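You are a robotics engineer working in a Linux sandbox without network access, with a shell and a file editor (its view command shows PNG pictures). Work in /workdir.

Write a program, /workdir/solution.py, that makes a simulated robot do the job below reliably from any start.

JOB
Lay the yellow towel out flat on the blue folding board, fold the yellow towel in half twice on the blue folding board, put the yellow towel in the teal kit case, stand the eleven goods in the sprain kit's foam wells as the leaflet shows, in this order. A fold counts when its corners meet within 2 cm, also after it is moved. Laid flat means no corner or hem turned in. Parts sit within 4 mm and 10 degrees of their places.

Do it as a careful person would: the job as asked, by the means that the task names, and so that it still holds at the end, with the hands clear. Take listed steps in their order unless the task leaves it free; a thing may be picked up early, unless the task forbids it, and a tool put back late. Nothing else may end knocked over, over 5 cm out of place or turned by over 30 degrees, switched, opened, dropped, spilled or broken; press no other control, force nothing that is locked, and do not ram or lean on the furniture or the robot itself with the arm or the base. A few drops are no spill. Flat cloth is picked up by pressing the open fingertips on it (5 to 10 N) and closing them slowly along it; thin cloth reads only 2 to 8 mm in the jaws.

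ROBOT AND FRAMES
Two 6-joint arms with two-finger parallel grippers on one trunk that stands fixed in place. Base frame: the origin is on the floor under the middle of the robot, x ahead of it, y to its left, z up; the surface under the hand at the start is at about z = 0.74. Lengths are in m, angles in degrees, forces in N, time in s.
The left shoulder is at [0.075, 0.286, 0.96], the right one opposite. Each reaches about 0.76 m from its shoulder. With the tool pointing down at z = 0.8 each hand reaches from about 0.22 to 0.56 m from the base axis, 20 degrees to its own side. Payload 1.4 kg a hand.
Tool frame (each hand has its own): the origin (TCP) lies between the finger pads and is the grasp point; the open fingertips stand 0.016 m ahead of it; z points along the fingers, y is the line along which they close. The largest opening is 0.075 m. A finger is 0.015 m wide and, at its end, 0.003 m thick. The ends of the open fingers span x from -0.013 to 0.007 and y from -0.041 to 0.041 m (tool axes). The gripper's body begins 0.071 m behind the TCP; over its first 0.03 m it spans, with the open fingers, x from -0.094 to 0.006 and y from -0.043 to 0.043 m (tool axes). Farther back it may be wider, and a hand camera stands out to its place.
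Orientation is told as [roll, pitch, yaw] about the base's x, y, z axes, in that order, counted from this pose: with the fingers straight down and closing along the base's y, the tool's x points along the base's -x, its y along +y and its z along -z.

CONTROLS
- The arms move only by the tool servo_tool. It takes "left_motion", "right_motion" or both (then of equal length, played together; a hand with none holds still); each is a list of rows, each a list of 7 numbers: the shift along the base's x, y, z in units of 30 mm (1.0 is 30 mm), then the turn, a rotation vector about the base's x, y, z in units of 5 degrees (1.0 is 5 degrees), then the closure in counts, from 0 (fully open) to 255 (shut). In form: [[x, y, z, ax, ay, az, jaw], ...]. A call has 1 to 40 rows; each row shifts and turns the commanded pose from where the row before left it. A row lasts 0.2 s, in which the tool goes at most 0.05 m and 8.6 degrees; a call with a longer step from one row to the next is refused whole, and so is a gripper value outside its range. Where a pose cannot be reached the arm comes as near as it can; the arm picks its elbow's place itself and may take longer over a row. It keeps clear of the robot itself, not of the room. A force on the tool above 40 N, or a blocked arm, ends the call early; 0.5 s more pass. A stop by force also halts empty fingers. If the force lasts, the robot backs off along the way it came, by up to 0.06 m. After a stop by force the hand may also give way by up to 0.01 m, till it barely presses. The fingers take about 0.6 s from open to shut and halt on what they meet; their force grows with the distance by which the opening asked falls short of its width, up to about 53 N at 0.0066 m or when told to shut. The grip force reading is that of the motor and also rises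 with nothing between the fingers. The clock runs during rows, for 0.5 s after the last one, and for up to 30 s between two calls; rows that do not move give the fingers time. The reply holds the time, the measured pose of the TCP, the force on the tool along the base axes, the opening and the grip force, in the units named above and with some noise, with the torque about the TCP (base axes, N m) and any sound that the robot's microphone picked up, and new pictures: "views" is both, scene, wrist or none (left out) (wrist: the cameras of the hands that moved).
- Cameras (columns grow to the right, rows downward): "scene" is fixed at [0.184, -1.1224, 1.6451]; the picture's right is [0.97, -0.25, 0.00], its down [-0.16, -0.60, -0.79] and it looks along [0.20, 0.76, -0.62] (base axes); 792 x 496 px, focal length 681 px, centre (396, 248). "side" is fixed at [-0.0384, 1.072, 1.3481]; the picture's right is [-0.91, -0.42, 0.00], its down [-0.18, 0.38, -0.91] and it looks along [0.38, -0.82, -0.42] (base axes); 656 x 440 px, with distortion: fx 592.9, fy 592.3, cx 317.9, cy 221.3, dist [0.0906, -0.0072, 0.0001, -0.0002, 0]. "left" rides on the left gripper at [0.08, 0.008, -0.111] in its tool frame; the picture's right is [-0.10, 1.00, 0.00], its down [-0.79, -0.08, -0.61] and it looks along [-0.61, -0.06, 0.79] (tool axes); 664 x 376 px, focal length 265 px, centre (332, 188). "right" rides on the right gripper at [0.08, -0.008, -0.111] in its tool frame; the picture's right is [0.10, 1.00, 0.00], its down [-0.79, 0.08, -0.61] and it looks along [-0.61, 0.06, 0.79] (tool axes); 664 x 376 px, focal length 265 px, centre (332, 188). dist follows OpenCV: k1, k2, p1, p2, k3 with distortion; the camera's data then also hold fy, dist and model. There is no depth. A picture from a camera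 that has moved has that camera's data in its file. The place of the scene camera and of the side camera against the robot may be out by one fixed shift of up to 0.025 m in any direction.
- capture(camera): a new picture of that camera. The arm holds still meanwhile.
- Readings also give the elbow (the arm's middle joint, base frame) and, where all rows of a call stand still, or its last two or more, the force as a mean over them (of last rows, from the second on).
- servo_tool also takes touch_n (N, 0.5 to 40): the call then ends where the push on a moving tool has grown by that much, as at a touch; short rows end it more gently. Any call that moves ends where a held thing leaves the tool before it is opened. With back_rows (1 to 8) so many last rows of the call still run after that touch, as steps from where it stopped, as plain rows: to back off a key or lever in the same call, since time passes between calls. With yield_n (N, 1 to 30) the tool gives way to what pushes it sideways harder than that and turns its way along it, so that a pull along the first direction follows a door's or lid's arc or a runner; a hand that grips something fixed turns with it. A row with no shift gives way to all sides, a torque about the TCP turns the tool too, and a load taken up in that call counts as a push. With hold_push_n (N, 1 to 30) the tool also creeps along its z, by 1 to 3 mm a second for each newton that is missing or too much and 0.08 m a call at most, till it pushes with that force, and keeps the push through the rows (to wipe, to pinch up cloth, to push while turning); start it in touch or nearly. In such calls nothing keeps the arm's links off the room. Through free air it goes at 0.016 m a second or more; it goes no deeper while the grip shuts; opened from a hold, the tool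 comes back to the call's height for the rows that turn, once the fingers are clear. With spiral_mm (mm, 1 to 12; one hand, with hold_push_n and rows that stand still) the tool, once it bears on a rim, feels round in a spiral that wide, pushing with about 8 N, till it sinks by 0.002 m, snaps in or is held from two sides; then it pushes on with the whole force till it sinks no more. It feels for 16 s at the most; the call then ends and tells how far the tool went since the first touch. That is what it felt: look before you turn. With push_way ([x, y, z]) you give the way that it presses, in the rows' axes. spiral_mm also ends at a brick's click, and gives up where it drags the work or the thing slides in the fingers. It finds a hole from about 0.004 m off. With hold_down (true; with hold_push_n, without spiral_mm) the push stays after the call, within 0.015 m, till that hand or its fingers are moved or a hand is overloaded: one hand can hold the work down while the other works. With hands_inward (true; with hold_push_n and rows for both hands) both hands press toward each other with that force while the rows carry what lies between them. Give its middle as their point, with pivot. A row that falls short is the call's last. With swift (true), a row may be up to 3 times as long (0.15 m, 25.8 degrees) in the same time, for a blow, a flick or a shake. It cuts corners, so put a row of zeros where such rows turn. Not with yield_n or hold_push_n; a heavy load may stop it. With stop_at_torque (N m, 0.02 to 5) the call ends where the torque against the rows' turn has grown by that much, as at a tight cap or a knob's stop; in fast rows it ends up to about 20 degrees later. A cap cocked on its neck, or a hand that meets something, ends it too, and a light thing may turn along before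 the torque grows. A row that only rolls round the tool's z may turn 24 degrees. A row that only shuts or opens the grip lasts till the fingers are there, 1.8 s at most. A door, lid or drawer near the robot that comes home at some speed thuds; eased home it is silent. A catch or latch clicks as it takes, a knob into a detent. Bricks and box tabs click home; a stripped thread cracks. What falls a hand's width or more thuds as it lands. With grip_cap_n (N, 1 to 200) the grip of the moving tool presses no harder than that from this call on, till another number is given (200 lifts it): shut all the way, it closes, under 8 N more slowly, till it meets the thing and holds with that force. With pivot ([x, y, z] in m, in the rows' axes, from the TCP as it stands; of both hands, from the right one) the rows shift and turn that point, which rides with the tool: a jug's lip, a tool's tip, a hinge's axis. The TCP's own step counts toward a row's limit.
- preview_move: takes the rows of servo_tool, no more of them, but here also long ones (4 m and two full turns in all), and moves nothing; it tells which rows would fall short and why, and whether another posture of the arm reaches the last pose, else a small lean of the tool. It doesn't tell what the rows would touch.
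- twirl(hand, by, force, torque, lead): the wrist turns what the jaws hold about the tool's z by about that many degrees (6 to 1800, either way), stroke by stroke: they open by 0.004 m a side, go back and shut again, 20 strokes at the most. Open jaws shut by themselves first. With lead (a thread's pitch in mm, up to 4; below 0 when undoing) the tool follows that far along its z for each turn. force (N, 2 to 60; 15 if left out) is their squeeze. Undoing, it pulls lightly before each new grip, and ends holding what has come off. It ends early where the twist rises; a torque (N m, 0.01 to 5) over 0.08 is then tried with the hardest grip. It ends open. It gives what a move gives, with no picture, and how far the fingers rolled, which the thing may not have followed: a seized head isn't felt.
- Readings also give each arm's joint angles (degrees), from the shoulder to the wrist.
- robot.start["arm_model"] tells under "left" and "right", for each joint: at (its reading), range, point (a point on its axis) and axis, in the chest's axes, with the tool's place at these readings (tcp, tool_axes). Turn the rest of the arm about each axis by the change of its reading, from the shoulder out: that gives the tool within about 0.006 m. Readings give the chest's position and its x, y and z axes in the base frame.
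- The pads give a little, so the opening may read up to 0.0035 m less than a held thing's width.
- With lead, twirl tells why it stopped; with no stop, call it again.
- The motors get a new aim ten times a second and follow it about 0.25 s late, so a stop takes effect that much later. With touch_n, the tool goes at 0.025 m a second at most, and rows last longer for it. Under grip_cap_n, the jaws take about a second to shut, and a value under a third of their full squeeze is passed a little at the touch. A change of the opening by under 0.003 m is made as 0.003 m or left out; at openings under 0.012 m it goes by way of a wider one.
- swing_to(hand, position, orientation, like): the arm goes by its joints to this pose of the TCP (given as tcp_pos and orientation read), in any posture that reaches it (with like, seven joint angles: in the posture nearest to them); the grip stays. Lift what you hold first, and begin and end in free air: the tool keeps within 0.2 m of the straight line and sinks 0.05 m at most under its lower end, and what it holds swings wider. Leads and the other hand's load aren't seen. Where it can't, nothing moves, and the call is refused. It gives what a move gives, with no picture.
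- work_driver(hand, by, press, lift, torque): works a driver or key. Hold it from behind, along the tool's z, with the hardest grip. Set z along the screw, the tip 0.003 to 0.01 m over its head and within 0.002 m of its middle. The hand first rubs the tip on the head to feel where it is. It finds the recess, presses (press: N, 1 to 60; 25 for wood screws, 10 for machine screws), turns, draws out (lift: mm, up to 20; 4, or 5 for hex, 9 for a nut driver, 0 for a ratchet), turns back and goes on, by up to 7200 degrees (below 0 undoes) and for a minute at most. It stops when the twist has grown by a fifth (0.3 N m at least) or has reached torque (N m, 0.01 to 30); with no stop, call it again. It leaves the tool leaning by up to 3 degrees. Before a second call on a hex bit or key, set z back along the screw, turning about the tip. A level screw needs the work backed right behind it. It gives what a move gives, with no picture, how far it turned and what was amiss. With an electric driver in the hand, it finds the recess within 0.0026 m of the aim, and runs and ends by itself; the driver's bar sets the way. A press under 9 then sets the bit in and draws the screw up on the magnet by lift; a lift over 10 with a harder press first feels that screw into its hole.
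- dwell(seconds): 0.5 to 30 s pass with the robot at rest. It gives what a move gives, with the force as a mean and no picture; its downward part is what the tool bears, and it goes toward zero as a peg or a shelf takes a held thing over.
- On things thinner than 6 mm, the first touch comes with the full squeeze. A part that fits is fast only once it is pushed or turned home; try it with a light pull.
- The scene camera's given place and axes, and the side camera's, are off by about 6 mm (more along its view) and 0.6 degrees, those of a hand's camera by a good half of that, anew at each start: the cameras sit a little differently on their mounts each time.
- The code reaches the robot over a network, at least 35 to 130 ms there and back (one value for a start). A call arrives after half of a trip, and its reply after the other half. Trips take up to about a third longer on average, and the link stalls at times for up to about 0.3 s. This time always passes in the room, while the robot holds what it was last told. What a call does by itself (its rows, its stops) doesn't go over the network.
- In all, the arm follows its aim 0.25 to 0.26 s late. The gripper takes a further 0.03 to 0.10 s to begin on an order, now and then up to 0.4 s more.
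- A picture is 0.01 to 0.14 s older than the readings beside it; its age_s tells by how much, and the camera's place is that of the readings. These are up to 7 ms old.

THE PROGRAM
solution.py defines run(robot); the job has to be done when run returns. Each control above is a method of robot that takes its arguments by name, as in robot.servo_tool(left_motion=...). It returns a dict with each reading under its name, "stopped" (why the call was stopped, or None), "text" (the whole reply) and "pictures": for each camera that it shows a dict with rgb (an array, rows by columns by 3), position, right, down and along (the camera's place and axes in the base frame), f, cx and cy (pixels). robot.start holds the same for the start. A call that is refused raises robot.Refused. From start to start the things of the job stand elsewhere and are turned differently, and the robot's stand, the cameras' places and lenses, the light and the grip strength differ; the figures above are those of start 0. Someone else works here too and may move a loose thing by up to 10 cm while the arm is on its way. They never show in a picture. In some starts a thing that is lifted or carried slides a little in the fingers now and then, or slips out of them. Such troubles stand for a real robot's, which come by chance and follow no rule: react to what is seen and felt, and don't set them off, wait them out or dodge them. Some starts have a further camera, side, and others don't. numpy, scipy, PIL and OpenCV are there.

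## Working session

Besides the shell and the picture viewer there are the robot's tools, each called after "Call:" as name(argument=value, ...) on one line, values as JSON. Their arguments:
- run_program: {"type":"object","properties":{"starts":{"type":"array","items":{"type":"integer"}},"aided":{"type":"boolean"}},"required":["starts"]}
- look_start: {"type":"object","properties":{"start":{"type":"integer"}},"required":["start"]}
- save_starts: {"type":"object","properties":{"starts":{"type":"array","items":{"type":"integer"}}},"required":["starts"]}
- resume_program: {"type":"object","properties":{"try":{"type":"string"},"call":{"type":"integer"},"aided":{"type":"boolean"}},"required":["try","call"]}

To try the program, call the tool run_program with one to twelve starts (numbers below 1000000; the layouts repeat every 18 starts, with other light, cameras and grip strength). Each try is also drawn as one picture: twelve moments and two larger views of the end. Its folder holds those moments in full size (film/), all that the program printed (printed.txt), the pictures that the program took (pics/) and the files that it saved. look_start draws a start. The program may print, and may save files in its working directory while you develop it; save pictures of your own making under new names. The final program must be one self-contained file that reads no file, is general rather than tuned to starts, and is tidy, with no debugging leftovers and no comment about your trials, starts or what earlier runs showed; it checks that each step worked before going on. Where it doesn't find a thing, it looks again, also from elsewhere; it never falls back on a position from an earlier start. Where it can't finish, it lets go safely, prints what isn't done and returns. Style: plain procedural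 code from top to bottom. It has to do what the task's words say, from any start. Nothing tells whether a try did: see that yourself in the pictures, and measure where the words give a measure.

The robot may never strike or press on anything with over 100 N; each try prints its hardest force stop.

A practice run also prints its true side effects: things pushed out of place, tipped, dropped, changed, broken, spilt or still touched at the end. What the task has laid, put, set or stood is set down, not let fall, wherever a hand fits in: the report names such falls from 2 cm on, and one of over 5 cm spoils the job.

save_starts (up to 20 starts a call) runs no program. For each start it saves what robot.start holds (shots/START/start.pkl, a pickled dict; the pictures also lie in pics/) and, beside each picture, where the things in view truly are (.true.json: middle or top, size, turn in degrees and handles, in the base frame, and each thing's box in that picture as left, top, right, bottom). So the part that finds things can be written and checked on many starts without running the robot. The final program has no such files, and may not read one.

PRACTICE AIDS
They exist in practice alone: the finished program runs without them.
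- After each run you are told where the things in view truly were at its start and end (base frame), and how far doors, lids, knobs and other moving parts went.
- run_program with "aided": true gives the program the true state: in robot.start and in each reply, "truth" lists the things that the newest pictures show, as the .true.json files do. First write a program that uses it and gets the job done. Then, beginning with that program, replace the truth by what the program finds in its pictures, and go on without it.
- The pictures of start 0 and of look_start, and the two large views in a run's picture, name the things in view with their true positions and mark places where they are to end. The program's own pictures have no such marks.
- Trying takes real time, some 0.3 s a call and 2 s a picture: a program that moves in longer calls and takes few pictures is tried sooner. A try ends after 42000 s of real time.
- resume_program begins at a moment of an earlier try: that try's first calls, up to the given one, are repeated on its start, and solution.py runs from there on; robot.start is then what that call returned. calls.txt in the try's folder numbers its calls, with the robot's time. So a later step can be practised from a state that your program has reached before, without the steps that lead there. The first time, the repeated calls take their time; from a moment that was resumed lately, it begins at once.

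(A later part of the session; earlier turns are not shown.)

```bash
cd /workdir; cat src/c_move.py
```

```text
# ------------------------------------------------------------------------------------------------ motion
# The joints stick, so each one is aimed ahead of its goal by its friction. A small filter for each joint
# keeps track of that friction and of where the motors are aimed.

def jaw_count(width):
    return float(np.clip(255 * (1 - width / OPEN), 0, 255))


def rows_for(hand, path, widths, push):
    """Rows that lead the motors along a path of joint angles, and how far each joint last turns one way."""
    q, friction, rows, run = S.q[hand], S.friction[hand], [], np.zeros(6)
    give = push @ jacobian(hand, q) / STIFFNESS
    play = np.clip((inverse(hand, S.aim[hand]) - q) / friction, -1, 1)
    beyond = inverse(hand, S.aim[hand]) - q - play * friction
    for goal, width in zip(path, widths):
        play = np.clip(play + (goal - q) / (0.06 * DEG), -1, 1)
        run = np.where(run * (goal - q) >= 0, run, 0) + goal - q
        beyond = np.where(goal == q, beyond, give)
        q, last, S.aim[hand] = goal, S.aim[hand], forward(hand, goal + friction * play + beyond)
        turn = vector_of(S.aim[hand][1] @ last[1].T)
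        rows.append([*(S.aim[hand][0] - last[0]) / 0.03, *turn / (5 * DEG), jaw_count(width)])
    return np.array(rows), run


def learn_friction(hand, run, travel):
    aim, ways = inverse(hand, S.aim[hand]), np.sign(run)
    for j in np.flatnonzero(np.abs(run) > 0.3 * DEG):
        change = min(travel[j] / (15 * DEG), 1) + 0.05
        doubt = S.doubt[hand][j] + np.diag([1, 0.2]) * change * (0.2 * JOINT_FRICTION[j]) ** 2
        slope = np.array([1, ways[j]])
        gain = doubt @ slope / (slope @ doubt @ slope + (0.04 * DEG + 0.07 * JOINT_FRICTION[j]) ** 2)
        surprise = aim[j] - S.q[hand][j] - ways[j] * S.friction[hand][j]
        change = np.clip(gain[1] * surprise, -0.15 * JOINT_FRICTION[j], 0.15 * JOINT_FRICTION[j])
        S.friction[hand][j] = np.clip(S.friction[hand][j] + change, 0.5 * JOINT_FRICTION[j], 1.5 * JOINT_FRICTION[j])
        S.doubt[hand][j] = doubt - np.outer(gain, slope @ doubt)
        aim[j] -= gain[0] * surprise
    S.aim[hand] = forward(hand, aim)


def split_rows(rows):
    """The same motion, with every row that is too long for one step cut into parts."""
    sizes = np.max([np.maximum(norm(r[:, :3]) / 1.6, norm(r[:, 3:6]) / 1.65) for r in rows.values()], 0)
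    parts = np.maximum(np.ceil(sizes), 1).astype(int)
    return {hand: np.repeat(r / np.c_[np.tile(parts[:, None], 6), np.ones(len(r))], parts, 0)
            for hand, r in rows.items()}


def send(rows, **options):
    """Play rows for one hand or both; tells whether they ran to their end."""
    rows = split_rows(rows)
    for first in range(0, len(next(iter(rows.values()))), 40):
        motions = {hand + "_motion": r[first:first + 40].tolist() for hand, r in rows.items()}
        take_readings(S.robot.servo_tool(**motions, **options))
        if S.reply["stopped"] or "out of reach" in S.reply["text"]:
            return False
    return True


def follow(paths, widths=None, free=True, pushes=None, **options):
    """Move one hand or both along paths of joint angles, with the openings and pushes that go with them."""
    rows, runs, before = {}, {}, S.q
    for hand, path in paths.items():
        width = np.broadcast_to((widths or {}).get(hand, S.jaw[hand]), len(path))
        rows[hand], runs[hand] = rows_for(hand, path, width, pushes[hand] if pushes else np.zeros(3))
        S.jaw[hand] = width[-1]
    done = send(rows, **options)
    for hand, run in runs.items():
        S.play[hand] = np.where(np.abs(run) > 0.3 * DEG, np.sign(run), S.play[hand])
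        if not done:
            S.aim[hand] = forward(hand, S.q[hand] + (0 if S.reply["stopped"] else S.friction[hand] * S.play[hand]))
        if not done or "hold_push_n" in options:
            S.doubt[hand][:, 0, 0] += (2 * DEG) ** 2
        elif free and not pushes:
            learn_friction(hand, run, np.abs(S.q[hand] - before[hand]))
    return done


def pursue(paths, widths=None, **options):
    """Follow paths to their ends, going on where an arm only lags, and swerving where it comes too near the robot."""
    paths = {hand: np.array(path) for hand, path in paths.items()}
    widths = {hand: np.broadcast_to((widths or {}).get(hand, S.jaw[hand]), len(path)) for hand, path in paths.items()}
    for _ in range(5):
        if follow(paths, widths, **options):
            return True
        stop = S.reply["stopped"]
        if stop and "blocked" not in stop and "left the tool" not in stop:
            break
        if any(S.jaw[hand] == 0 and opening(hand) < 0.001 for hand in paths):
            break
        reached = sum(norm(path - S.q[hand]) for hand, path in paths.items()).argmin() + (not stop)
        if not stop and all(norm(forward(hand, path[-1])[0] - forward(hand, S.q[hand])[0]) < 0.02
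                            for hand, path in paths.items()):
            return True
        for hand, path in paths.items():
            paths[hand], widths[hand] = path[min(reached, len(path) - 1):], widths[hand][min(reached, len(path) - 1):]
            if "robot's body" in S.reply["text"]:
                fading = np.maximum(1 - np.arange(len(paths[hand])) / 8, 0)[:, None]
                paths[hand] = paths[hand] + fading * (np.linalg.pinv(jacobian(hand, S.q[hand])) @ [0.012, 0, 0])
    return False


def shares_of(length, stride, ease):
    """How far along a way each row ends; the last rows get shorter when easing out."""
    last = [step for step in (0.002, 0.006, 0.015) if ease and step < stride]
    while sum(last) >= length and last:
        last.pop()
    count = int(np.ceil((length - sum(last)) / stride + 1e-9))
    return np.cumsum([(length - sum(last)) / count + 1e-9] * count + last[::-1]) / (length + 1e-9 * count)


def way_between(hand, a, b):
    """The length of a move, in which turns of the tool and of the joints count as well."""
    turns = np.abs(joints_for(hand, b) - joints_for(hand, a)) * [0.3, 0.4, 0.35, 0.3, 0.3, 0.3]
    return max(norm(b[0] - a[0]), 0.3 * norm(vector_of(b[1] @ a[1].T)), turns.max())


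def paths_through(plans, stride):
    """Joint paths for one hand or both in straight lines through their poses, `stride` at most in each row."""
    now = {hand: tool_pose(hand) for hand in plans}
    paths = {hand: [] for hand in plans}
    legs = list(zip(*plans.values()))
    for poses, leg_stride in zip(legs, np.broadcast_to(stride, len(legs))):
        length = max(way_between(hand, now[hand], pose) for hand, pose in zip(plans, poses))
        for hand, pose in zip(plans, poses):
            shares = shares_of(length, leg_stride, poses is legs[-1])
            paths[hand] += [joints_for(hand, blend(now[hand], pose, share)) for share in shares]
            now[hand] = pose
    return paths


def glide(plans, stride=0.03, widths=None, **options):
    return follow(paths_through(plans, stride), widths, **options)


def settle(poses, within):
    """Aim again for as long as the hands stand too far beside their poses."""
    for _ in range(3):
        off = {hand: [pose] for hand, pose in poses.items() if norm((pose[0] - tool_pose(hand)[0])[:2]) > within}
        if not off or not glide(off, 0.01):
            break


def swing(poses, widths=None):
    """Move one hand or both through free air, each joint evenly."""
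    length = max(way_between(hand, tool_pose(hand), pose) for hand, pose in poses.items())
    shares = shares_of(length, 0.04, True)[:, None]
    return follow({hand: S.q[hand] + (joints_for(hand, pose) - S.q[hand]) * shares
                   for hand, pose in poses.items()}, widths)


def work_jaws(widths, **options):
    """Change the openings row by row while the hands stay where they are."""
    return follow({hand: [S.q[hand]] * len(widths[hand]) for hand in widths}, widths, **options)


def bear_down(hands, force):
    """Aim the motors so that the hands press straight down on what they touch, without sliding."""
    rows = {}
    for hand in hands:
        give = -force * jacobian(hand, S.q[hand])[2] / STIFFNESS + S.friction[hand] * np.eye(6)[1]
        last, S.aim[hand] = S.aim[hand], forward(hand, S.q[hand] + give)
        step = np.r_[(S.aim[hand][0] - last[0]) / 0.03, vector_of(S.aim[hand][1] @ last[1].T) / (5 * DEG)]
        rows[hand] = np.tile(np.r_[step / 3, jaw_count(S.jaw[hand])], (3, 1))
    send(rows)


def give_under(hand, push):
    """How far beyond what it touches a hand has to be aimed to push on that with a force."""
    slopes = jacobian(hand, S.q[hand])
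    return slopes @ (push @ slopes / STIFFNESS)


def shifted(pose, shift):
    return pose[0] + shift, pose[1]


def look(camera):
    picture = S.robot.capture(camera=camera)["pictures"][camera]
    if camera in HANDS:
        tcp, axes = read_pose(S.reply, camera)
        place, turn = S.mount[camera]
        S.mount[camera] = place + np.clip(axes.T @ (picture["position"] - tcp) - place, -7e-4, 7e-4) / 5, turn
    view = make_view(camera, picture)
    locate(view)
    if camera in HANDS:
        S.slack[camera] = view.slack[:6]
    return view


# ---------------------------------------------------------------------------------------- choosing poses

def strain_of(hand, q):
    """A cost for postures near the joints' ends or with a stretched elbow."""
    room = room_of(hand, q)
    return np.where(room > 1.5 * DEG, np.maximum(1 - room / (14 * DEG), 0) ** 2, np.inf)


def leaning(heading, toward, tilt, roll=0.0):
    """Tool axes that close across `heading`, rolled about it, with the fingers leaning toward another heading."""
    return rot_z(toward) @ rot_y(-tilt) @ rot_z(heading - toward) @ rot_x(roll) @ POINTING_DOWN


def hand_corners(hand, width):
    """Points that bound a hand and its camera, in the tool's axes, without the fingertips."""
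    finger = np.vstack([(FINGER[:8] + FINGER[4:12]) / 2, FINGER[4:]]) + [0, width / 2, 0]
    camera = S.mount[hand][0] + stack(*combinations(*[(-0.012, 0.012)] * 3))
    return np.vstack([finger, finger * [1, -1, 1], PALM, camera])


def furniture_gap(points):
    """The free distance from points down to the board or the case's rim, and ahead to the leaflet."""
    local = to_frame(S.x[CASE], points)
    over_case = (outside_box(local, CASE_HALF) < 0.008) & (outside_box(local - BAY_MIDDLE, BAY_HALF) > -0.006)
    ahead = S.x[BOARD][0] + BOARD_HALF[0] + 0.02 + 0.35 * (points[..., 2] - TABLE_Z) - points[..., 0]
    return np.minimum(points[..., 2] - np.where(over_case, RIM_Z, BOARD_Z), ahead).min(-1)


def easiest(hand, tip, axes, cost, width, other=None):
    """The easiest of these tool axes for having the fingertips at a point; gives the pose and its cost."""
    places = np.broadcast_to(tip - axes @ FINGERTIPS, axes.shape[:-1])
    q = joints_for(hand, (places, axes))
    cost = cost + 2 * strain_of(hand, q)
    best = np.argsort(cost)[:600]
    corners = placed(hand_corners(hand, width), (places[best], axes[best]))
    if other is not None:
        gap = arm_gap(hand, q[best], other)
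        cost[best] += np.where(gap > -0.04, np.minimum(gap / 0.03, 0) ** 2, np.inf)
    cost[best[(furniture_gap(corners) < 0.003) | (body_gap(hand, q[best]) < 0)]] = np.inf
    best = best[cost[best].argmin()]
    return (places[best], axes[best]), cost[best]


def pose_for_tip(hand, tip, heading, roll=0.0, tilt=10 * DEG):
    """The easiest pose with the fingertips at a point, closing about across a heading, and its cost."""
    turns, leans, tilts = combinations(np.arange(-90, 91, 10) * DEG, np.array([-25, 0, 25]) * DEG,
                                       np.arange(-45, 88, 3) * DEG)
    axes = leaning(heading + turns, bearing(hand, tip) + leans, tilts, roll)
    return easiest(hand, tip, axes, turns ** 2 + 0.3 * leans ** 2 + 0.7 * (tilts - tilt) ** 2, 0.03)


def tip_of(hand):
    tcp, axes = tool_pose(hand)
    return tcp + axes @ FINGERTIPS


def heading_now(hand):
    return heading_of(tool_pose(hand)[1][:, 1]) - np.pi / 2


def roll_now(hand):
    return np.arcsin(tool_pose(hand)[1][2, 1])


def sight_error(camera, points):
    """About how far off points on the table come out when seen from a camera's place."""
    sight = camera - points
    steep = np.maximum(sight[..., 2] / norm(sight), 0.05)
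    return np.hypot(0.0045 * norm(sight), 0.004 * np.sqrt(1 - steep ** 2)) / steep


def viewpoint(hand, points, lowest, tried, face=UP):
    """A pose from which a hand's camera sees many of the points closely and steeply, and a face not just edge-on."""
    middle = (points.min(0) + points.max(0)) / 2
    turns, tilts, distances, columns, rows = combinations(
        np.arange(-90, 91, 22.5) * DEG, np.arange(-24, 66, 8) * DEG, np.geomspace(0.17, 0.6, 9),
        [-0.6, 0, 0.6], [-0.45, -0.2])
    axes = attitude(bearing(hand, middle) + turns, tilts)
    place, turn = camera_mount(hand, S.x)
    cameras = middle - turned(axes @ turn, unit(stack(columns, rows, 1))) * distances[:, None]
    places = cameras - axes @ place
    q = joints_for(hand, (places, axes))
    fit = np.isfinite(strain_of(hand, q)) & (np.minimum(places[:, 2], cameras[:, 2] - 0.02) > lowest)
    fit &= (body_gap(hand, q) > 0.02) & (arm_gap(hand, q, S.q[OTHER[hand]]) > 0)
    fit &= np.all([norm(places - place) > 0.04 for place in tried], 0) & (np.abs(unit(cameras - middle) @ face) > 0.36)
    fit[fit] = furniture_gap(placed(hand_corners(hand, OPEN), (places[fit], axes[fit]))) > 0.025
    if not fit.any():
        raise Stuck("there is no place to look from")
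    axes, places, cameras, q = axes[fit], places[fit], cameras[fit, None], q[fit]
    local = (points - cameras) @ axes @ turn
    uv = S.lens[hand][1] + S.lens[hand][0] * local[..., :2] / np.maximum(local[..., 2:], 1e-3)
    hidden = grow(hand_outline(hand, OPEN), 6).astype(np.float32)
    seen = in_sight(SimpleNamespace(centre=S.lens[hand][1], hidden=hidden), uv) & (uv[..., 1] > 10)
    seen &= ~behind_beam(cameras, points)
    errors = np.where(seen, np.minimum(sight_error(cameras, points), 0.009), 0.012).mean(1)
    best = (errors / 0.002 + strain_of(hand, q) + 0.15 * np.abs(q - S.q[hand]).max(1)).argmin()
    return places[best], axes[best]


def arm_balls(hand, q):
    """The centres of balls that roughly cover an arm: its forearm, its wrist, its hand and its camera."""
    elbow, joint, centre, tcp, axes = arm_points(hand, q)
    links = [elbow + (joint - elbow) * share for share in (0, 0.25, 0.5, 0.75, 1)] + [centre]
    parts = [(-0.044, 0, -0.115), (-0.044, 0, -0.06), (-0.01, 0.04, -0.015), (-0.01, -0.04, -0.015), S.mount[hand][0]]
    return np.stack(links + [tcp + axes @ part for part in parts], -2)


def arm_gap(hand, q, other_q):
    """How much closer an arm in these postures may come to the other arm with room to spare."""
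    radii = np.array([0.12, 0.12, 0.11, 0.1, 0.1, 0.1, 0.085, 0.085, 0.055, 0.055, 0.045])
    apart = norm(arm_balls(hand, q)[..., None, :] - arm_balls(OTHER[hand], other_q))
    return (apart - radii - radii[:, None]).min((-1, -2))


def body_gap(hand, q):
    """How much closer a hand in these postures may come to the robot's beam, post and shoulder."""
    centres, radii = arm_balls(hand, q)[..., 5:, :], np.array([0.06, 0.055, 0.068, 0.03, 0.03, 0.042])
    shoulder = centres - S.base[hand]
    shoulder[..., 2] = np.maximum(shoulder[..., 2] - 0.05, 0)
    gaps = [outside_box(centres - BEAM_MIDDLE, BEAM_HALF), norm(centres[..., :2]) - 0.05, norm(shoulder) - 0.056]
    return (np.min(gaps, 0) - radii).min(-1)


def rest_pose(hand):
    heading = 40 * DEG * SIDE[hand]
    return at_height(S.base[hand][:2] + 0.27 * direction(heading), 1.02), attitude(heading, 10 * DEG)


def travel(hand, pose, width=None):
    """Go to a pose through free air, first rising if the hand is low; tells whether it got there."""
    if tool_pose(hand)[0][2] < BOARD_Z + 0.08:
        glide({hand: [shifted(tool_pose(hand), (BOARD_Z + 0.11 - tool_pose(hand)[0][2]) * UP)]})
    return swing({hand: pose}, None if width is None else {hand: width})


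def park(hand):
    """Take a hand out of the way, moving the other one first if that hinders it."""
    if norm(tool_pose(hand)[0] - rest_pose(hand)[0]) > 0.03 and not travel(hand, rest_pose(hand), OPEN):
        for each in (OTHER[hand], hand):
            travel(each, rest_pose(each), OPEN)


def look_at(hand, points, lowest, tried):
    """A picture of some points from a place that has not been tried yet."""
    pose = viewpoint(hand, points, lowest, tried)
    tried.append(pose[0])
    travel(hand, pose, 0 if S.held else OPEN)
    return look(hand)


def patch(middle, half):
    return level_grid(middle, half, np.min(half) / 3).reshape(-1, 2)


def find_case(hand):
    """Make sure of the case's place with a hand's camera."""
    tried = []
    for _ in range(4):
        view = look_at(hand, at_height(from_frame(S.x[CASE], patch((0, 0), CASE_HALF + 0.02)), RIM_Z), 0.93, tried)
        if not view.case_seen:
            views = [view, look("scene")]
            S.x[CASE] = rough_place(views, CASE_HALF, FOAM_Z, "teal", S.x[CASE][2] + np.arange(-60, 61, 5) * DEG)
            S.cov[CASE, CASE] += np.diag([0.02, 0.02, 0.1]) ** 2
            locate(view)
        if view.case_seen:
            return view
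    raise Stuck("the case is not to be found")
```

```bash
cd /workdir; cat src/d_cloth_sight.py
```

```text
# -------------------------------------------------------------------------------------- seeing the towel

TOWEL_SIDES, MAP_STEP = np.array([0.278, 0.298]), 0.0015


def towel_shape(views, layers=1):
    """The towel's outline as points 2 mm apart, anticlockwise, and which of them were clearly seen."""
    grid = level_grid(S.x[BOARD] - [0, 0.1, 0], BOARD_HALF + [0.1, 0.2], MAP_STEP)
    towel, ground, sure = np.zeros((3,) + grid.shape[:2], bool)
    for view in views:
        free = np.zeros(grid.shape[:2], bool)
        for z in (BOARD_Z, BOARD_Z + min(0.007 * layers - 0.0035, 0.02)):
            uv = project(view, at_height(grid, z))
            seen, yellow = in_sight(view, uv), sample(view.yellow, uv) > 0.45
            towel |= seen & yellow
            free |= seen & ~yellow & (sample(grow(view.blue | view.teal | view.pale, 2), uv) > 0.5)
        ground |= free
        sure |= free & (sight_error(view.pose[0], at_height(grid, BOARD_Z)) < 0.007)
    patches = ndimage.label(grow(grow(towel & ~ground, -2), 2))[0]
    sizes = np.bincount(patches.ravel(), minlength=2)[1:]
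    if sizes.max() * MAP_STEP ** 2 < 0.02 * TOWEL_SIDES.prod():
        return None
    mask = ndimage.binary_fill_holes(towel & ~ground & grow(patches == sizes.argmax() + 1, 4))
    cells = max(cv2.findContours(mask.astype(np.uint8), cv2.RETR_EXTERNAL, cv2.CHAIN_APPROX_NONE)[0], key=len)[:, 0]
    line = ndimage.gaussian_filter1d(grid[cells[:, 1], cells[:, 0]], 1, axis=0, mode="wrap")
    run = np.r_[0, np.cumsum(norm(np.diff(line, axis=0)))]
    even = np.arange(0, run[-1], 0.002)
    clear = grow(sure, 3)[cells[:, 1], cells[:, 0]]
    return SimpleNamespace(outline=np.c_[np.interp(even, run, line[:, 0]), np.interp(even, run, line[:, 1])],
                           clear=np.interp(even, run, clear) > 0.5,
                           spread=mask.sum() * MAP_STEP ** 2 / TOWEL_SIDES.prod(), views=views)


def cross(a, b):
    return a[..., 0] * b[..., 1] - a[..., 1] * b[..., 0]


def corner_at(shape, index):
    """The outline at an index as a corner: its point, its two hems, and whether it is a clean right angle."""
    tip, middles, hems, waves = shape.outline[index], [], [], []
    for side in (1, -1):
        points = np.take(shape.outline, index + side * np.arange(4, 21), 0, mode="wrap")
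        middles.append(points.mean(0))
        hems.append(unit(points[9:].mean(0) - points[:8].mean(0)))
        waves.append(np.abs(cross(points - middles[-1], hems[-1])).max())
    meeting = middles[0] + hems[0] * cross(middles[1] - middles[0], hems[1]) / max(cross(*hems), 1e-3)
    sharp = norm(meeting - tip) < 0.008 and cross(*hems) > np.cos(20 * DEG)
    clean = sharp and max(waves) < 0.003 and np.take(shape.clear, index + np.arange(-12, 13), mode="wrap").all()
    return SimpleNamespace(point=meeting if sharp else tip, hems=hems, index=index, clean=clean)


def corners_of(shape):
    """Every clearly seen place where the outline bends sharply outward."""
    ahead, behind = (np.roll(shape.outline, count, 0) - shape.outline for count in (-10, 10))
    bend = np.pi - (heading_of(behind) - heading_of(ahead)) % (2 * np.pi)
    peaks = (bend == ndimage.maximum_filter1d(bend, 21, mode="wrap")) & (bend > 35 * DEG) & shape.clear
    return [corner_at(shape, index) for index in np.flatnonzero(peaks)]


def outermost(shape, scores):
    """The corner of the outline that scores highest, clean ones being preferred."""
    best = np.where(shape.clear, scores, scores - 1).argmax()
    rivals = [c for c in corners_of(shape) if scores[c.index] > scores[best] - (0.025 if c.clean else 0.008)]
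    return max(rivals, key=lambda c: scores[c.index] + 0.02 * c.clean, default=corner_at(shape, best))


def bulge(shape, a, b):
    """How far the outline strays from the straight line on its way from one corner to the next."""
    points = np.roll(shape.outline, -a.index, 0)[:(b.index - a.index) % len(shape.outline) + 1]
    return np.abs(cross(points - a.point, unit(b.point - a.point))).max()


def four_corners(shape):
    """The outline's near right, far right, far left and near left corners."""
    yaw = wrap(cv2.minAreaRect(shape.outline.astype(np.float32))[2] * DEG, np.pi / 2)
    return [outermost(shape, shape.outline @ direction(yaw + turn * DEG)) for turn in (-135, -45, 45, 135)]


def sides_of(corners):
    points = np.array([corner.point for corner in corners])
    return norm(np.roll(points, -1, 0) - points)


def lies_flat(shape):
    corners = four_corners(shape)
    missing = min((np.tile(order, 2) - sides_of(corners) for order in (TOWEL_SIDES, TOWEL_SIDES[::-1])), key=norm)
    return (all(corner.clean for corner in corners) and missing.max() < 0.018 and shape.spread > 0.93
            and max(bulge(shape, corners[i - 1], corners[i]) for i in range(4)) < 0.012)


def long_way(shape):
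    """The heading from the middle of the towel's right side to that of its left side."""
    corners = four_corners(shape)
    return heading_of(corners[2].point + corners[3].point - corners[0].point - corners[1].point)


def squared(shape, point, axis):
    """The corner near a point where the outermost hems of several layers would meet, given the heading of one."""
    frame = np.r_[point, axis]
    local = to_frame(frame, shape.outline[norm(shape.outline - point) < 0.025])
    return SimpleNamespace(point=from_frame(frame, local.max(0)), axis=axis)


def outer_corner(shape, index):
    """One of the four corners of a folded towel, taken round all its layers."""
    return squared(shape, four_corners(shape)[index].point, long_way(shape) + (index + 1) * np.pi / 2)


def folded_as(shape, size, slack):
    """Whether the outline is a full rectangle that is about this deep and this long."""
    extent = np.ptp(to_frame(np.array([0, 0, long_way(shape) - np.pi / 2]), shape.outline), axis=0)
    return ((extent - size < slack).all() and (extent - size > -0.02).all()
            and shape.spread * TOWEL_SIDES.prod() > 0.8 * extent.prod())


def top_of(layers):
    return BOARD_Z + 0.006 * layers - 0.003


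def rumpled(shape, layers):
    """Whether sharp shadows show well within a folded towel's outline."""
    frame = np.r_[shape.outline.mean(0), long_way(shape)]
    grid = from_frame(frame, level_grid((0, 0), np.ptp(to_frame(frame, shape.outline), axis=0) / 2 - 0.035, 0.002))
    for view in shape.views:
        uv = project(view, at_height(grid, top_of(layers)))
        light = cv2.GaussianBlur(np.log(sample(view.shade[..., :2].sum(2), uv)), (0, 0), 0.8)
        if ((np.hypot(*np.gradient(light)) > 0.05) & grow(in_sight(view, uv), -3)).sum() > 80:
            return True
    return False


def top_corner(view, corner, layers):
    """Where the top layer's hems meet, in the frame of a folded towel's outer corner; None if they do not show."""
    grid = level_grid((-0.035, -0.035), 0.05, 0.001)
    uv = project(view, at_height(from_frame(np.r_[corner.point, corner.axis], grid), top_of(layers)))
    light = sample(view.shade[..., :2].sum(2), uv) * (sample(view.yellow, uv) > 0.5)
    light /= np.median(light[light > 0]) if light.any() else 1
    along, hems = np.arange(2, 35), np.zeros((2,) + light.shape, np.float32)
    for side in (0, 1):
        fall = np.clip(np.roll(light, 1, side) - np.roll(light, -1, side), -0.12, 0.12) * grow(in_sight(view, uv), -2)
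        for slope in np.linspace(-0.3, 0.3, 9):
            line = np.zeros((71, 71), np.float32)
            line[35 + np.round(slope * along).astype(int), 35 - along] = 1 / len(along)
            hems[side] = np.maximum(hems[side], ndimage.correlate(fall, line.T if side else line, mode="constant"))
    meetings = grid[(hems.min(0) > 0.066) & (hems.sum(0) == ndimage.maximum_filter(hems.sum(0), 5))]
    return meetings[meetings.sum(1).argmin()] if len(meetings) else None


def survey_towel(hand, points, layers=1, wanted=None):
    """Look at some points, then from elsewhere until the wanted part of the towel's outline is clear."""
    views, tried = [], []
    for _ in range(6):
        views.append(look_at(hand, at_height(points, BOARD_Z), BOARD_Z + 0.13, tried))
        shape = towel_shape(views, layers)
        if shape is None:
            points = patch(S.x[BOARD][:2] + [0, (0, -0.3, 0.15)[len(views) % 3]], 0.18)
            continue
        unclear = ~shape.clear & (wanted(shape.outline) if wanted else True)
        if unclear.sum() < 5:
            break
        points = np.vstack([shape.outline[unclear][::4] + 0.015 * direction(a * np.pi / 2) for a in range(4)])
    if shape is None:
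        raise Stuck("the towel is not to be seen")
    return shape


def corner_in(view, corner, layers=1, within=0.03):
    """A corner as a picture shows it, or None where it shows none near its place."""
    shape = towel_shape([view], layers)
    found = [c for c in corners_of(shape) if norm(c.point - corner.point) < within] if shape else []
    seen = min(found, key=lambda c: norm(c.point - corner.point), default=None)
    return squared(shape, seen.point, corner.axis) if seen and layers > 1 else seen


def corner_gap(shape, index, layers):
    """How far apart a close look shows the layers at a corner; the lowest counts where it was seen before the fold."""
    corner, tried = outer_corner(shape, index), []
    for _ in range(3):
        view = look_at("left", at_height(patch(corner.point, 0.04), top_of(layers)), BOARD_Z + 0.085, tried)
        corner = corner_in(view, corner, layers) or corner
        top = top_corner(view, corner, layers)
        if top is not None:
            lowest = to_frame(np.r_[corner.point, corner.axis], S.covered[index]) if index in S.covered else top
            return max(norm(top), norm(lowest), norm(lowest - top) - 0.004)
    return np.inf
```

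```bash
cd /workdir; cat src/e_towel.py
```

```text
# ------------------------------------------------------------------------------------ handling the towel

BESIDE, PINCHED, TOWEL_TIME = 0.017, 0.031, 2600

# How to pick the towel up as it lies: toward which end, how far within it, how widely, and at an edge or from above.
PICKS = {"heap": ((0, 0), 0.028, 0.037, 0), "bundle": ((0, -0.4), 0.012, 0.037, 1), "folded": ((0.3, 0.3), 0.04, 0.03, 0)}


def cloth_grip(hand, point, inward, width, depth, layers, turns=(-10, 10), heading=None, other=None):
    """How to pinch the cloth at some depth within a point; the outer finger dips beside an edge of so many layers."""
    dip = np.arcsin((0.001 + 0.0025 * layers) / width) if layers else 0.0
    turns, sides, tilts = combinations(np.linspace(*turns, 9) * DEG, [1, -1], np.arange(-40, 60, 2.5) * DEG)
    headings = inward + turns + sides * np.pi / 2
    axes = rot_z(headings) @ rot_x(-sides * dip) @ attitude(0, tilts)
    middles = at_height(point + depth * direction(inward + turns), BOARD_Z + 0.003 * max(layers, 1))
    cost = 2 * turns ** 2 + (tilts - 8 * DEG) ** 2 + (0 if heading is None else 0.2 * wrap(headings - heading) ** 2)
    pose, cost = easiest(hand, middles, axes, cost, width, S.q[OTHER[hand]] if other is None else other)
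    inner = np.sign(pose[1][:2, 1] @ direction(inward))
    return SimpleNamespace(pose=pose, cost=cost, width=width, layers=layers, pin=FINGERTIPS + [0, inner * width / 2, 0],
                           inward=at_height(inner * pose[1][:2, 1], 0.0))


def corner_grips(choices):
    """How to pinch corners, each chosen with one of its two hems and a heading for the hand."""
    grips = {}
    for hand in sorted(choices, reverse=True):
        corner, hem, heading = choices[hand]
        other = OTHER[hand]
        if other in choices:
            posture = joints_for(other, grips[other].pose if grips else rest_pose(other))
        else:
            posture = S.q[other]
        inward = heading_of(corner.hems[hem]) + (np.pi / 2, -np.pi / 2)[hem]
        grips[hand] = cloth_grip(hand, corner.point + BESIDE * corner.hems[hem], inward, 0.039, 0.0125, 1,
                                 ((-45, 10), (-10, 45))[hem], heading, posture)
        grips[hand].corner = corner.point
    return grips


def cost_of(grips):
    return sum(grip.cost for grip in grips.values())


def holds_cloth(hand):
    return 0.001 < opening(hand) < 0.04


def hover(grips):
    for hand in sorted(grips):
        if not np.isfinite(cost_of(grips)) or not travel(hand, shifted(grips[hand].pose, 0.075 * UP), grips[hand].width):
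            raise Missed("the cloth is out of reach")


def press_and_close(grips):
    """Press the open fingertips on the cloth and close them slowly; notes in each grip where it took hold.

    At an edge the hand moves inward as it closes, so that the inner finger pins the cloth where it lies.
    """
    glide({hand: [shifted(grip.pose, 0.035 * UP), shifted(grip.pose, 0.001 * UP)] for hand, grip in grips.items()},
          [0.025, 0.015], {hand: grip.width for hand, grip in grips.items()}, free=False)
    if "out of reach" in S.reply["text"]:
        raise Missed("the cloth is out of reach")
    bear_down(grips, 6)
    paths, widths, pushes = {}, {}, {}
    for hand, grip in grips.items():
        grip.spot = (tool_pose(hand)[0] + tool_pose(hand)[1] @ grip.pin)[:2]
        widths[hand] = np.linspace(opening(hand), 0, int(grip.width / 0.0048))
        slides = (opening(hand) - np.maximum(widths[hand] - 0.003, 0.0035 * grip.layers)) / 2 * (grip.layers > 0)
        paths[hand] = S.q[hand] + np.outer(slides, turns_for(hand, grip.inward))
        pushes[hand] = 1.5 * grip.inward - 6 * UP
    if not follow(paths, widths, pushes=pushes, hold_push_n=7, push_way=[0, 0, -1]):
        work_jaws({hand: np.zeros(2) for hand in grips}, free=False)
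    for hand, grip in grips.items():
        grip.shut, grip.tip, grip.heading = tool_pose(hand), tip_of(hand), heading_now(hand)


def pinch(grips):
    """Take hold of the cloth and lift it a little; a hand that closes on nothing tries again farther in."""
    if not np.isfinite(cost_of(grips)):
        raise Missed("the cloth is out of reach")
    empty = grips
    for _ in range(3):
        press_and_close(empty)
        empty = {hand: grip for hand, grip in empty.items() if not holds_cloth(hand)}
        for grip in empty.values():
            grip.pose = shifted(grip.pose, 0.007 * grip.inward)
        if not empty:
            break
    else:
        raise Missed("the fingers closed on nothing")
    lifts = {}
    for hand, grip in grips.items():
        slack = 0.004 * unit(tip_of(OTHER[hand]) - tip_of(hand)) * (S.jaw[OTHER[hand]] == 0)
        lifts[hand] = [shifted(grip.shut, slack + at_height(0.6 * (grip.spot - grip.tip[:2]), 0.035))]
    carry_cloth(lifts, 0.015)


def carry_cloth(plans, stride):
    """Move the hands through their poses, making sure that they keep hold of the cloth."""
    done = pursue(paths_through(plans, stride))
    if not all(holds_cloth(hand) for hand in plans):
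        raise Missed("the towel slipped")
    if not done:
        raise Missed("the arm was stopped")


def pinch_corners(choices):
    """Pinch corners after a close look at them; gives the grips."""
    hover(corner_grips(choices))
    seen = {hand: corner_in(look(hand), choice[0]) for hand, choice in choices.items()}
    if any(seen[hand] is None and choices[hand][0].clean for hand in choices):
        raise Missed("the corner is not where it was")
    for hand, (corner, *_) in choices.items():
        if seen[hand]:
            corner.point, corner.hems = seen[hand].point, (seen[hand] if seen[hand].clean else corner).hems
    grips = corner_grips(choices)
    pinch(grips)
    return grips


def lead(ways, stride=0.03):
    """Lead the fingertips of one hand or both, with the cloth, through stops; gives their last poses."""
    plans = {}
    for hand, stops in ways.items():
        plans[hand], costs = zip(*[pose_for_tip(hand, *stop) for stop in stops])
        if not np.isfinite(costs).all():
            raise Missed("the towel's way is out of reach")
    carry_cloth(plans, stride)
    return {hand: poses[-1] for hand, poses in plans.items()}


def let_go(hands, sweep=(0, 0)):
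    """Open the fingers and draw them off the cloth, sweeping its hem outward."""
    away = at_height(sweep, 0.0)
    steps = np.array([(0, 0, 0.008), (0.05, 0.001, 0.016), (0.12, 0.002, 0.024), (0.2, 0.004, 0.032),
                      (0.3, 0.006, 0.04), (0.5, 0.006, 0.04), (0.75, 0.007, 0.04), (0.95, 0.012, 0.04),
                      (1, 0.028, 0.04), (0.9, 0.05, 0.04), (0.7, 0.075, 0.04), (0.6, 0.09, 0.04)])
    paths = {hand: [joints_for(hand, shifted(tool_pose(hand), share * away + (z + slant * width / 2) * UP))
                    for share, z, width in steps]
             for hand in hands for slant in [max(abs(np.sin(roll_now(hand))) - 0.1, 0)]}
    pursue(paths, {hand: np.clip(opening(hand), 0.004, 0.03) + steps[:, 2] for hand in hands})


def give_up_grips():
    """Set down on the board whatever the hands still hold of the towel."""
    tips = {hand: tip_of(hand) for hand in HANDS if S.jaw[hand] == 0 and holds_cloth(hand)}
    if not tips:
        return
    middle, plans = np.mean(list(tips.values()), 0), {}
    room = BOARD_HALF - (0.1 if middle[2] > BOARD_Z + 0.06 else 0.02)
    shift = np.clip(middle[:2], S.x[BOARD][:2] - room, S.x[BOARD][:2] + room) - middle[:2]
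    for hand, tip in tips.items():
        stops = [pose_for_tip(hand, at_height(tip[:2] + shift, z), heading_now(hand)) for z in (tip[2], BOARD_Z + 0.025)]
        plans[hand] = [pose if np.isfinite(cost) else tool_pose(hand) for pose, cost in stops]
    glide(plans, 0.025)
    let_go(tips)


def lay_out(ends, headings, way, length, drag, low=0.022, tilt=10 * DEG):
    """Let the cloth hang from the hands, then draw it along `way` over the board till they are at their ends."""
    ways = {}
    for hand, end in ends.items():
        stops = [(length + drag - 0.04, length + 0.03), (length + drag, length + 0.03),
                 (length + drag - 0.025, length), (0.045, low + 0.025), (0, low)]
        ways[hand] = [(at_height(end - back * direction(way), BOARD_Z + z), headings[hand], 0,
                       tilt if hand == "right" else 10 * DEG) for back, z in stops]
        first = 0.75 * tip_of(hand) + 0.25 * ways[hand][0][0]
        ways[hand].insert(0, (at_height(first, BOARD_Z + 0.55 * length), heading_now(hand)))
    return lead(ways, [0.03, 0.035, 0.015, 0.015, 0.025, 0.02])


# --------------------------------------------------------------------------------- laying the towel flat

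def on_board(points, margin):
    return outside_box(to_frame(S.x[BOARD], points), BOARD_HALF).max() < margin


def near_right(depth):
    """Where the near right corner of a towel of this depth lies best for both arms."""
    near, right = S.x[BOARD][:2] - BOARD_HALF
    return np.array([np.clip(0.266, near + 0.018, near + 2 * BOARD_HALF[0] - depth - 0.006),
                     np.clip(0.14, right + 0.02, right + 0.04)])


def lay_sheet(span, hem, headings):
    """Lay the towel, held beside the ends of a hem this long, from the near side of the board to the far side."""
    depth = TOWEL_SIDES[int(hem < TOWEL_SIDES.mean() - 0.004)]
    end = near_right(depth) + [depth - PINCHED, (TOWEL_SIDES.sum() - depth - span) / 2 + 0.01]
    settle(lay_out({"right": end, "left": end + [0, span - 0.006]}, headings, 0, depth - PINCHED, 0.04), 0.004)
    let_go(HANDS, (0.03, 0))


def pick_up(shape):
    """Pinch the towel with the left hand: a little way along a hem from a corner, or at the very end of a bundle."""
    middle, (toward, inset, width, layers) = shape.outline.mean(0), PICKS[S.lies]
    away, turn = shape.outline - middle, 30 if layers else 80
    scores = norm(away) + 0.02 * unit(away) @ direction(2.4 * S.picks) + away @ toward
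    start = outermost(shape, scores)
    spots = [point + inset * unit(middle - point) for point in [start.point, *shape.outline[np.argsort(-scores)[::10]]]]
    if S.lies == "folded" or S.lies == "heap" and start.clean:
        spots[:0] = [start.point + 0.07 * start.hems[i] + (inset - 0.004) * start.hems[1 - i]
                     for i in np.roll((0, 1), S.picks)]
    S.lies, S.picks = "heap", S.picks + 1
    for spot in spots + [middle]:
        local = to_frame(S.x[CASE], spot)
        if outside_box(local, CASE_HALF) > 0.035 or outside_box(local - BAY_MIDDLE, BAY_HALF) < -0.035:
            grips = {"left": cloth_grip("left", spot, heading_of(middle - spot), width, 0, layers, (-turn, turn), 0)}
            if np.isfinite(cost_of(grips)):
                hover(grips)
                seen = towel_shape(shape.views + [look("left")])
                if seen is None or seen.spread < 0.75 * shape.spread:
                    raise Missed("the towel has been moved")
                return pinch(grips)
    raise Missed("the towel is out of reach")


def draw_tail():
    """Draw the towel out over the board with the left hand so that a corner trails; gives a choice for pinching that."""
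    line, length, height = near_right(0.2) + [0.085, 0.035], 0.335, 0.385
    for _ in range(2):
        park("right")
        lay_out({"left": line + [0, length]}, {"left": 0}, np.pi / 2, height, 0.06)
        held = tip_of("left")[:2]
        shape = survey_towel("right", patch(line + [0, 0.04], 0.1), wanted=lambda points: points[:, 1] < line[1] + 0.14)
        tail = outermost(shape, norm(shape.outline - held))
        length = norm(tail.point - held) - 0.015
        height = length + 0.035
        if length < 0.235:
            S.lies = "bundle"
            raise Missed("the towel hangs too short")
        choice = min(({"right": (tail, hem, None)} for hem in (0, 1)), key=lambda each: cost_of(corner_grips(each)))
        if cost_of(corner_grips(choice)) < 3:
            break
    return choice


def unfurl(shape):
    """Get from a heap to two neighbouring corners: the one that trails, and the one that hangs lowest beside it."""
    pick_up(shape)
    span = norm(pinch_corners(draw_tail())["right"].spot - tip_of("left")[:2])
    end = near_right(0.2) + [0.02, 0.025]
    lay_out({"right": end, "left": end + [0, span - 0.004]}, {"right": 30 * DEG, "left": 0}, np.pi, 0.22, 0.05,
            0.016, 35 * DEG)
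    let_go(["left"])
    shape = survey_towel("left", patch(end + [0.17, span / 2], 0.12), wanted=lambda points: points[:, 0] > end[0] + 0.1)
    apex = outermost(shape, shape.outline[:, 0])
    grip = pinch_corners({"left": (apex, 1, heading_of(apex.hems[1]) + np.pi)})["left"]
    span = np.clip(norm(grip.spot - tip_of("right")[:2]), *TOWEL_SIDES - 0.05)
    lay_sheet(span, span + 0.035, {"right": 10 * DEG, "left": 90 * DEG})


def hems_of(shape):
    """The pairs of corners with a hem between them, and their flaws; of a well spread towel also the rough sides."""
    corners = [corner for corner in corners_of(shape) if corner.clean]
    hems = [(a, b, 0) for a, b in zip(corners, corners[1:] + corners[:1])
            if TOWEL_SIDES[0] - 0.035 < norm(a.point - b.point) < TOWEL_SIDES[1] + 0.012 and bulge(shape, a, b) < 0.025]
    for i in range(4 * int(shape.spread > 0.7)):
        ends = [four_corners(shape)[j] for j in (i - 1, i)]
        side, flaws = ends[1].point - ends[0].point, bulge(shape, *ends) / 0.02 + sum(not end.clean for end in ends)
        for end, along, hem in zip(ends, (unit(side), -unit(side)), (0, 1)):
            if not end.clean:
                end.point = end.point + along * np.clip(0.6 * (norm(side) - 0.23), 0, 0.035)
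                end.hems[hem] = along
        if 0.19 < norm(side) < TOWEL_SIDES[1] + 0.02 and flaws < 4:
            hems.append((*ends, 2 + flaws))
    return hems


def best_hem(shape):
    """The hem that the hands can best take, as a choice of corner for each hand."""
    best, choice = np.inf, None
    for a, b, flaws in hems_of(shape):
        for pair in ({"left": (a, 0), "right": (b, 1)}, {"left": (b, 1), "right": (a, 0)}):
            way = heading_of(pair["left"][0].point - pair["right"][0].point)
            if abs(wrap(way - np.pi / 2)) < 105 * DEG:
                pair = {hand: (*pair[hand], way) for hand in HANDS}
                cost = cost_of(corner_grips(pair)) + wrap(way - np.pi / 2) ** 2 + flaws
                if cost < best:
                    best, choice = cost, pair
    return choice


def spread_out(shape):
    """Bring the towel nearer to lying flat: lay it anew by one of its hems if one shows, else unfurl it."""
    choice = best_hem(shape) if shape.spread > 0.6 and S.relaid < (5 if shape.spread > 0.93 else 3) else None
    S.relaid = S.relaid + 1 if choice else 0
    if choice:
        left, right = map(pinch_corners(choice).get, HANDS)
        lay_sheet(norm(left.spot - right.spot), norm(left.corner - right.corner), dict.fromkeys(HANDS, np.pi / 2))
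    else:
        unfurl(shape)
    return patch(near_right(0.285) + 0.14, 0.15)


def near_corners(corners):
    way = heading_of(corners[3].point - corners[0].point)
    return {"right": (corners[0], 1, way), "left": (corners[3], 0, way)}


def ready_to_fold(shape):
    """Whether the towel lies flat, on the board, and where the hands can fold it."""
    corners = four_corners(shape)
    points = np.array([corner.point for corner in corners])
    far_end = at_height(points[1] + [-PINCHED, BESIDE], BOARD_Z + 0.014)
    return (lies_flat(shape) and on_board(points, 0.007) and abs(heading_of(points[1] - points[0])) < 20 * DEG
            and cost_of(corner_grips(near_corners(corners))) < 3 and pose_for_tip("right", far_end, np.pi / 2)[1] < 2)


# ------------------------------------------------------------------------------------- folding the towel

def bow(grips, goals, layers, offsets, shares, heights):
    """Lead pinched corners along part of the bow over to their goals; gives the hands' last poses."""
    way = heading_of(sum(goals[hand].point - grip.corner for hand, grip in grips.items()))
    starts = {hand: grip.spot for hand, grip in grips.items()}
    ends = {hand: from_frame(np.r_[goals[hand].point, way],
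                             to_frame(np.r_[grip.corner, way], grip.spot) * [-1, 1] + offsets[hand])
            for hand, grip in grips.items()}
    if len(grips) == 2:
        excess = max(norm(ends["left"] - ends["right"]) - norm(starts["left"] - starts["right"]) + 0.003, 0)
        for hand in HANDS:
            starts[hand] = starts[hand] - SIDE[hand] * 0.004 * direction(way + np.pi / 2)
            ends[hand] = ends[hand] - SIDE[hand] * excess / 2 * direction(way + np.pi / 2)
    high = np.mean([norm(ends[hand] - starts[hand]) for hand in grips]) / 2 + 0.007 * layers - 0.009
    ways = {}
    for hand, grip in grips.items():
        turn = np.clip(2 * wrap(way - np.pi / 2 - grip.heading, np.pi), -0.4, 0.4)
        ways[hand] = [(at_height(starts[hand] + share * (ends[hand] - starts[hand]),
                                 BOARD_Z + max(height * high, 0.016 + 0.009 * layers)), grip.heading + share * turn)
                      for share, height in zip(shares, heights)]
    return lead(ways, 0.02)


def follow_goals(goals, way, layers, sideways):
    """Move goals to where the hands' cameras see those corners now: along the way, and some of them sideways too."""
    for hand, goal in goals.items():
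        frame = np.r_[goal.point, way]
        shift = to_frame(frame, (corner_in(look(hand), goal, layers, 0.035) or goal).point) * [1, hand in sideways]
        goal.point = from_frame(frame, shift * (0.75 if norm(shift) < 0.008 else 1))


def flip(grips, goals, layers, offsets):
    """Carry the pinched corners over and lay them on their goals, each with an offset onward and to the left."""
    way = heading_of(sum(goals[hand].point - grip.corner for hand, grip in grips.items()))
    bow(grips, goals, layers, offsets, (0.15, 0.32, 0.52), (0.55, 0.85, 1))
    follow_goals(goals, way, layers, ["left"])
    poses = bow(grips, goals, layers, offsets, (0.7, 0.87, 0.96, 1), (0.88, 0.58, 0.36, 0))
    if layers > 1:
        follow_goals(goals, way, layers, [])
        poses = bow(grips, goals, layers, offsets, [1], [0])
    settle(poses, 0.002)
    carry_cloth({hand: [shifted(pose, -0.011 * UP)] for hand, pose in poses.items()}, 0.006)
    let_go(grips, (0.035 * layers - 0.005) * direction(way))


def first_fold(shape):
    """Fold the near hem onto the far one, with a hand beside each corner."""
    corners = four_corners(shape)
    sides = sides_of(corners)
    S.size = TOWEL_SIDES if sides[0] + sides[2] < sides[1] + sides[3] else TOWEL_SIDES[::-1]
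    flip(pinch_corners(near_corners(corners)), {"right": corners[1], "left": corners[2]}, 1,
         {"right": (-0.0135, 0.0125), "left": (0.001, 0.0115)})
    S.covered = {1: corners[1].point - [0.007, 0.004], 2: corners[2].point + [0.004, -0.001]}
    return patch(shape.outline.mean(0) + [0.07, 0], (0.08, 0.16))


def pinch_right_side(shape, beside, layers, width):
    """Pinch all layers on the right side, some way from the far corner; gives the towel's shape and the grip."""
    for close_look in (True, False):
        far = np.r_[outer_corner(shape, 1).point, long_way(shape)]
        local = to_frame(far, shape.outline)
        edge = from_frame(far, (local[np.abs(local[:, 1] - beside) < 0.012, 0].min(initial=0.02), beside))
        grip = cloth_grip("left", edge, far[2], width, width / 2 - 0.001 - 0.001 * layers, layers)
        if close_look:
            hover({"left": grip})
            before, shape = shape, towel_shape(shape.views + [look("left")], layers)
            if shape is None or shape.spread < 0.8 * before.spread:
                raise Missed("the towel has been moved")
    grip.corner = far[:2]
    pinch({"left": grip})
    if opening("left") < 0.0058:
        carry_cloth({"left": [shifted(grip.shut, at_height(grip.spot - grip.tip[:2], 0.008))]}, 0.015)
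        let_go(["left"], -0.06 * grip.inward)
        raise Missed("the fingers did not take all layers")
    return shape, grip


def second_fold(shape):
    """Fold the strip's right end onto its left end."""
    shape, grip = pinch_right_side(shape, 0.052, 2, 0.052)
    goal = outer_corner(shape, 2)
    flip({"left": grip}, {"left": goal}, 2, {"left": (-0.0075, -0.0035)})
    S.covered = {2: from_frame(np.r_[goal.point, goal.axis], (-0.002, -0.008))}
    return patch(shape.outline.mean(0) + [0, 0.07], 0.085)


def put_in_case(shape):
    """Take the folded towel by the middle of its crease and draw it over the rim into the case's bay."""
    find_case("right")
    park("right")
    shape, grip = pinch_right_side(shape, S.size[0] / 4, 4, 0.058)
    lying = np.r_[shape.outline.mean(0), long_way(shape) - np.pi / 2]
    spot = to_frame(lying, grip.spot) - [0, 0.012]
    for stops in ([(0.2, 0.045)], [(0.13, 0.06), (0.07, 0.055), (0.02, 0.04), (0, 0.028)]):
        look("scene")
        bay = np.r_[from_frame(S.x[CASE], BAY_MIDDLE), S.x[CASE][2]]
        lead({"left": [(at_height(from_frame(bay, spot + [0, back]), BOARD_Z + z), grip.heading + bay[2] - lying[2])
                       for back, z in stops]}, 0.017)
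    let_go(["left"], -0.015 * direction(bay[2] + np.pi / 2))
    return patch(bay[:2], 0.1)


def has_reached(stage, shape):
    """Whether the towel lies flat (0), folded once (1), folded twice (2), or so folded in the case (3)."""
    if stage < 1:
        return stage < 0 or ready_to_fold(shape)
    layers, corners, gap = ((2, (2, 1), 0.019), (4, [2], 0.018), (4, [2], 0.016))[stage - 1]
    in_bay = outside_box(to_frame(S.x[CASE], shape.outline) - BAY_MIDDLE, BAY_HALF).max() < 0.003
    return (folded_as(shape, S.size / [2, layers / 2], 0.022) and not rumpled(shape, layers)
            and (in_bay if stage == 3 else on_board(shape.outline, 0.015))
            and all(corner_gap(shape, index, layers) < gap + S.leeway for index in corners))


def pack_towel():
    """Look at the towel and take the next step with it, starting over where a step has gone wrong."""
    S.picks, S.relaid, S.lies, S.covered, S.leeway = 1, 0, "heap", {}, 0.0
    stages, layers, points, begun = [-1], 1, patch(near_right(0.285) + 0.14, 0.15), S.reply["clock"]
    while S.reply["clock"] - begun < TOWEL_TIME:
        park("right")
        shape = survey_towel("left", points, layers)
        hoped = [stages[-1] + 1] + [stages[-1]] * (len(set(stages[-3:])) > 1) + [-1]
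        stage = next(each for each in hoped if has_reached(each, shape))
        if stage == 3:
            return
        if stage < 0 and layers > 1:
            S.lies, S.leeway = "folded", S.leeway + 0.0007
        stages.append(stage)
        S.covered = {}
        try:
            points = (spread_out, first_fold, second_fold, put_in_case)[stage + 1](shape)
            layers = (1, 2, 4, 4)[stage + 1]
        except Missed:
            give_up_grips()
            points, layers = patch(shape.outline.mean(0), 0.14), (1, 1, 2, 4)[stage + 1]
    raise Stuck("the towel does not come to lie neatly")
```

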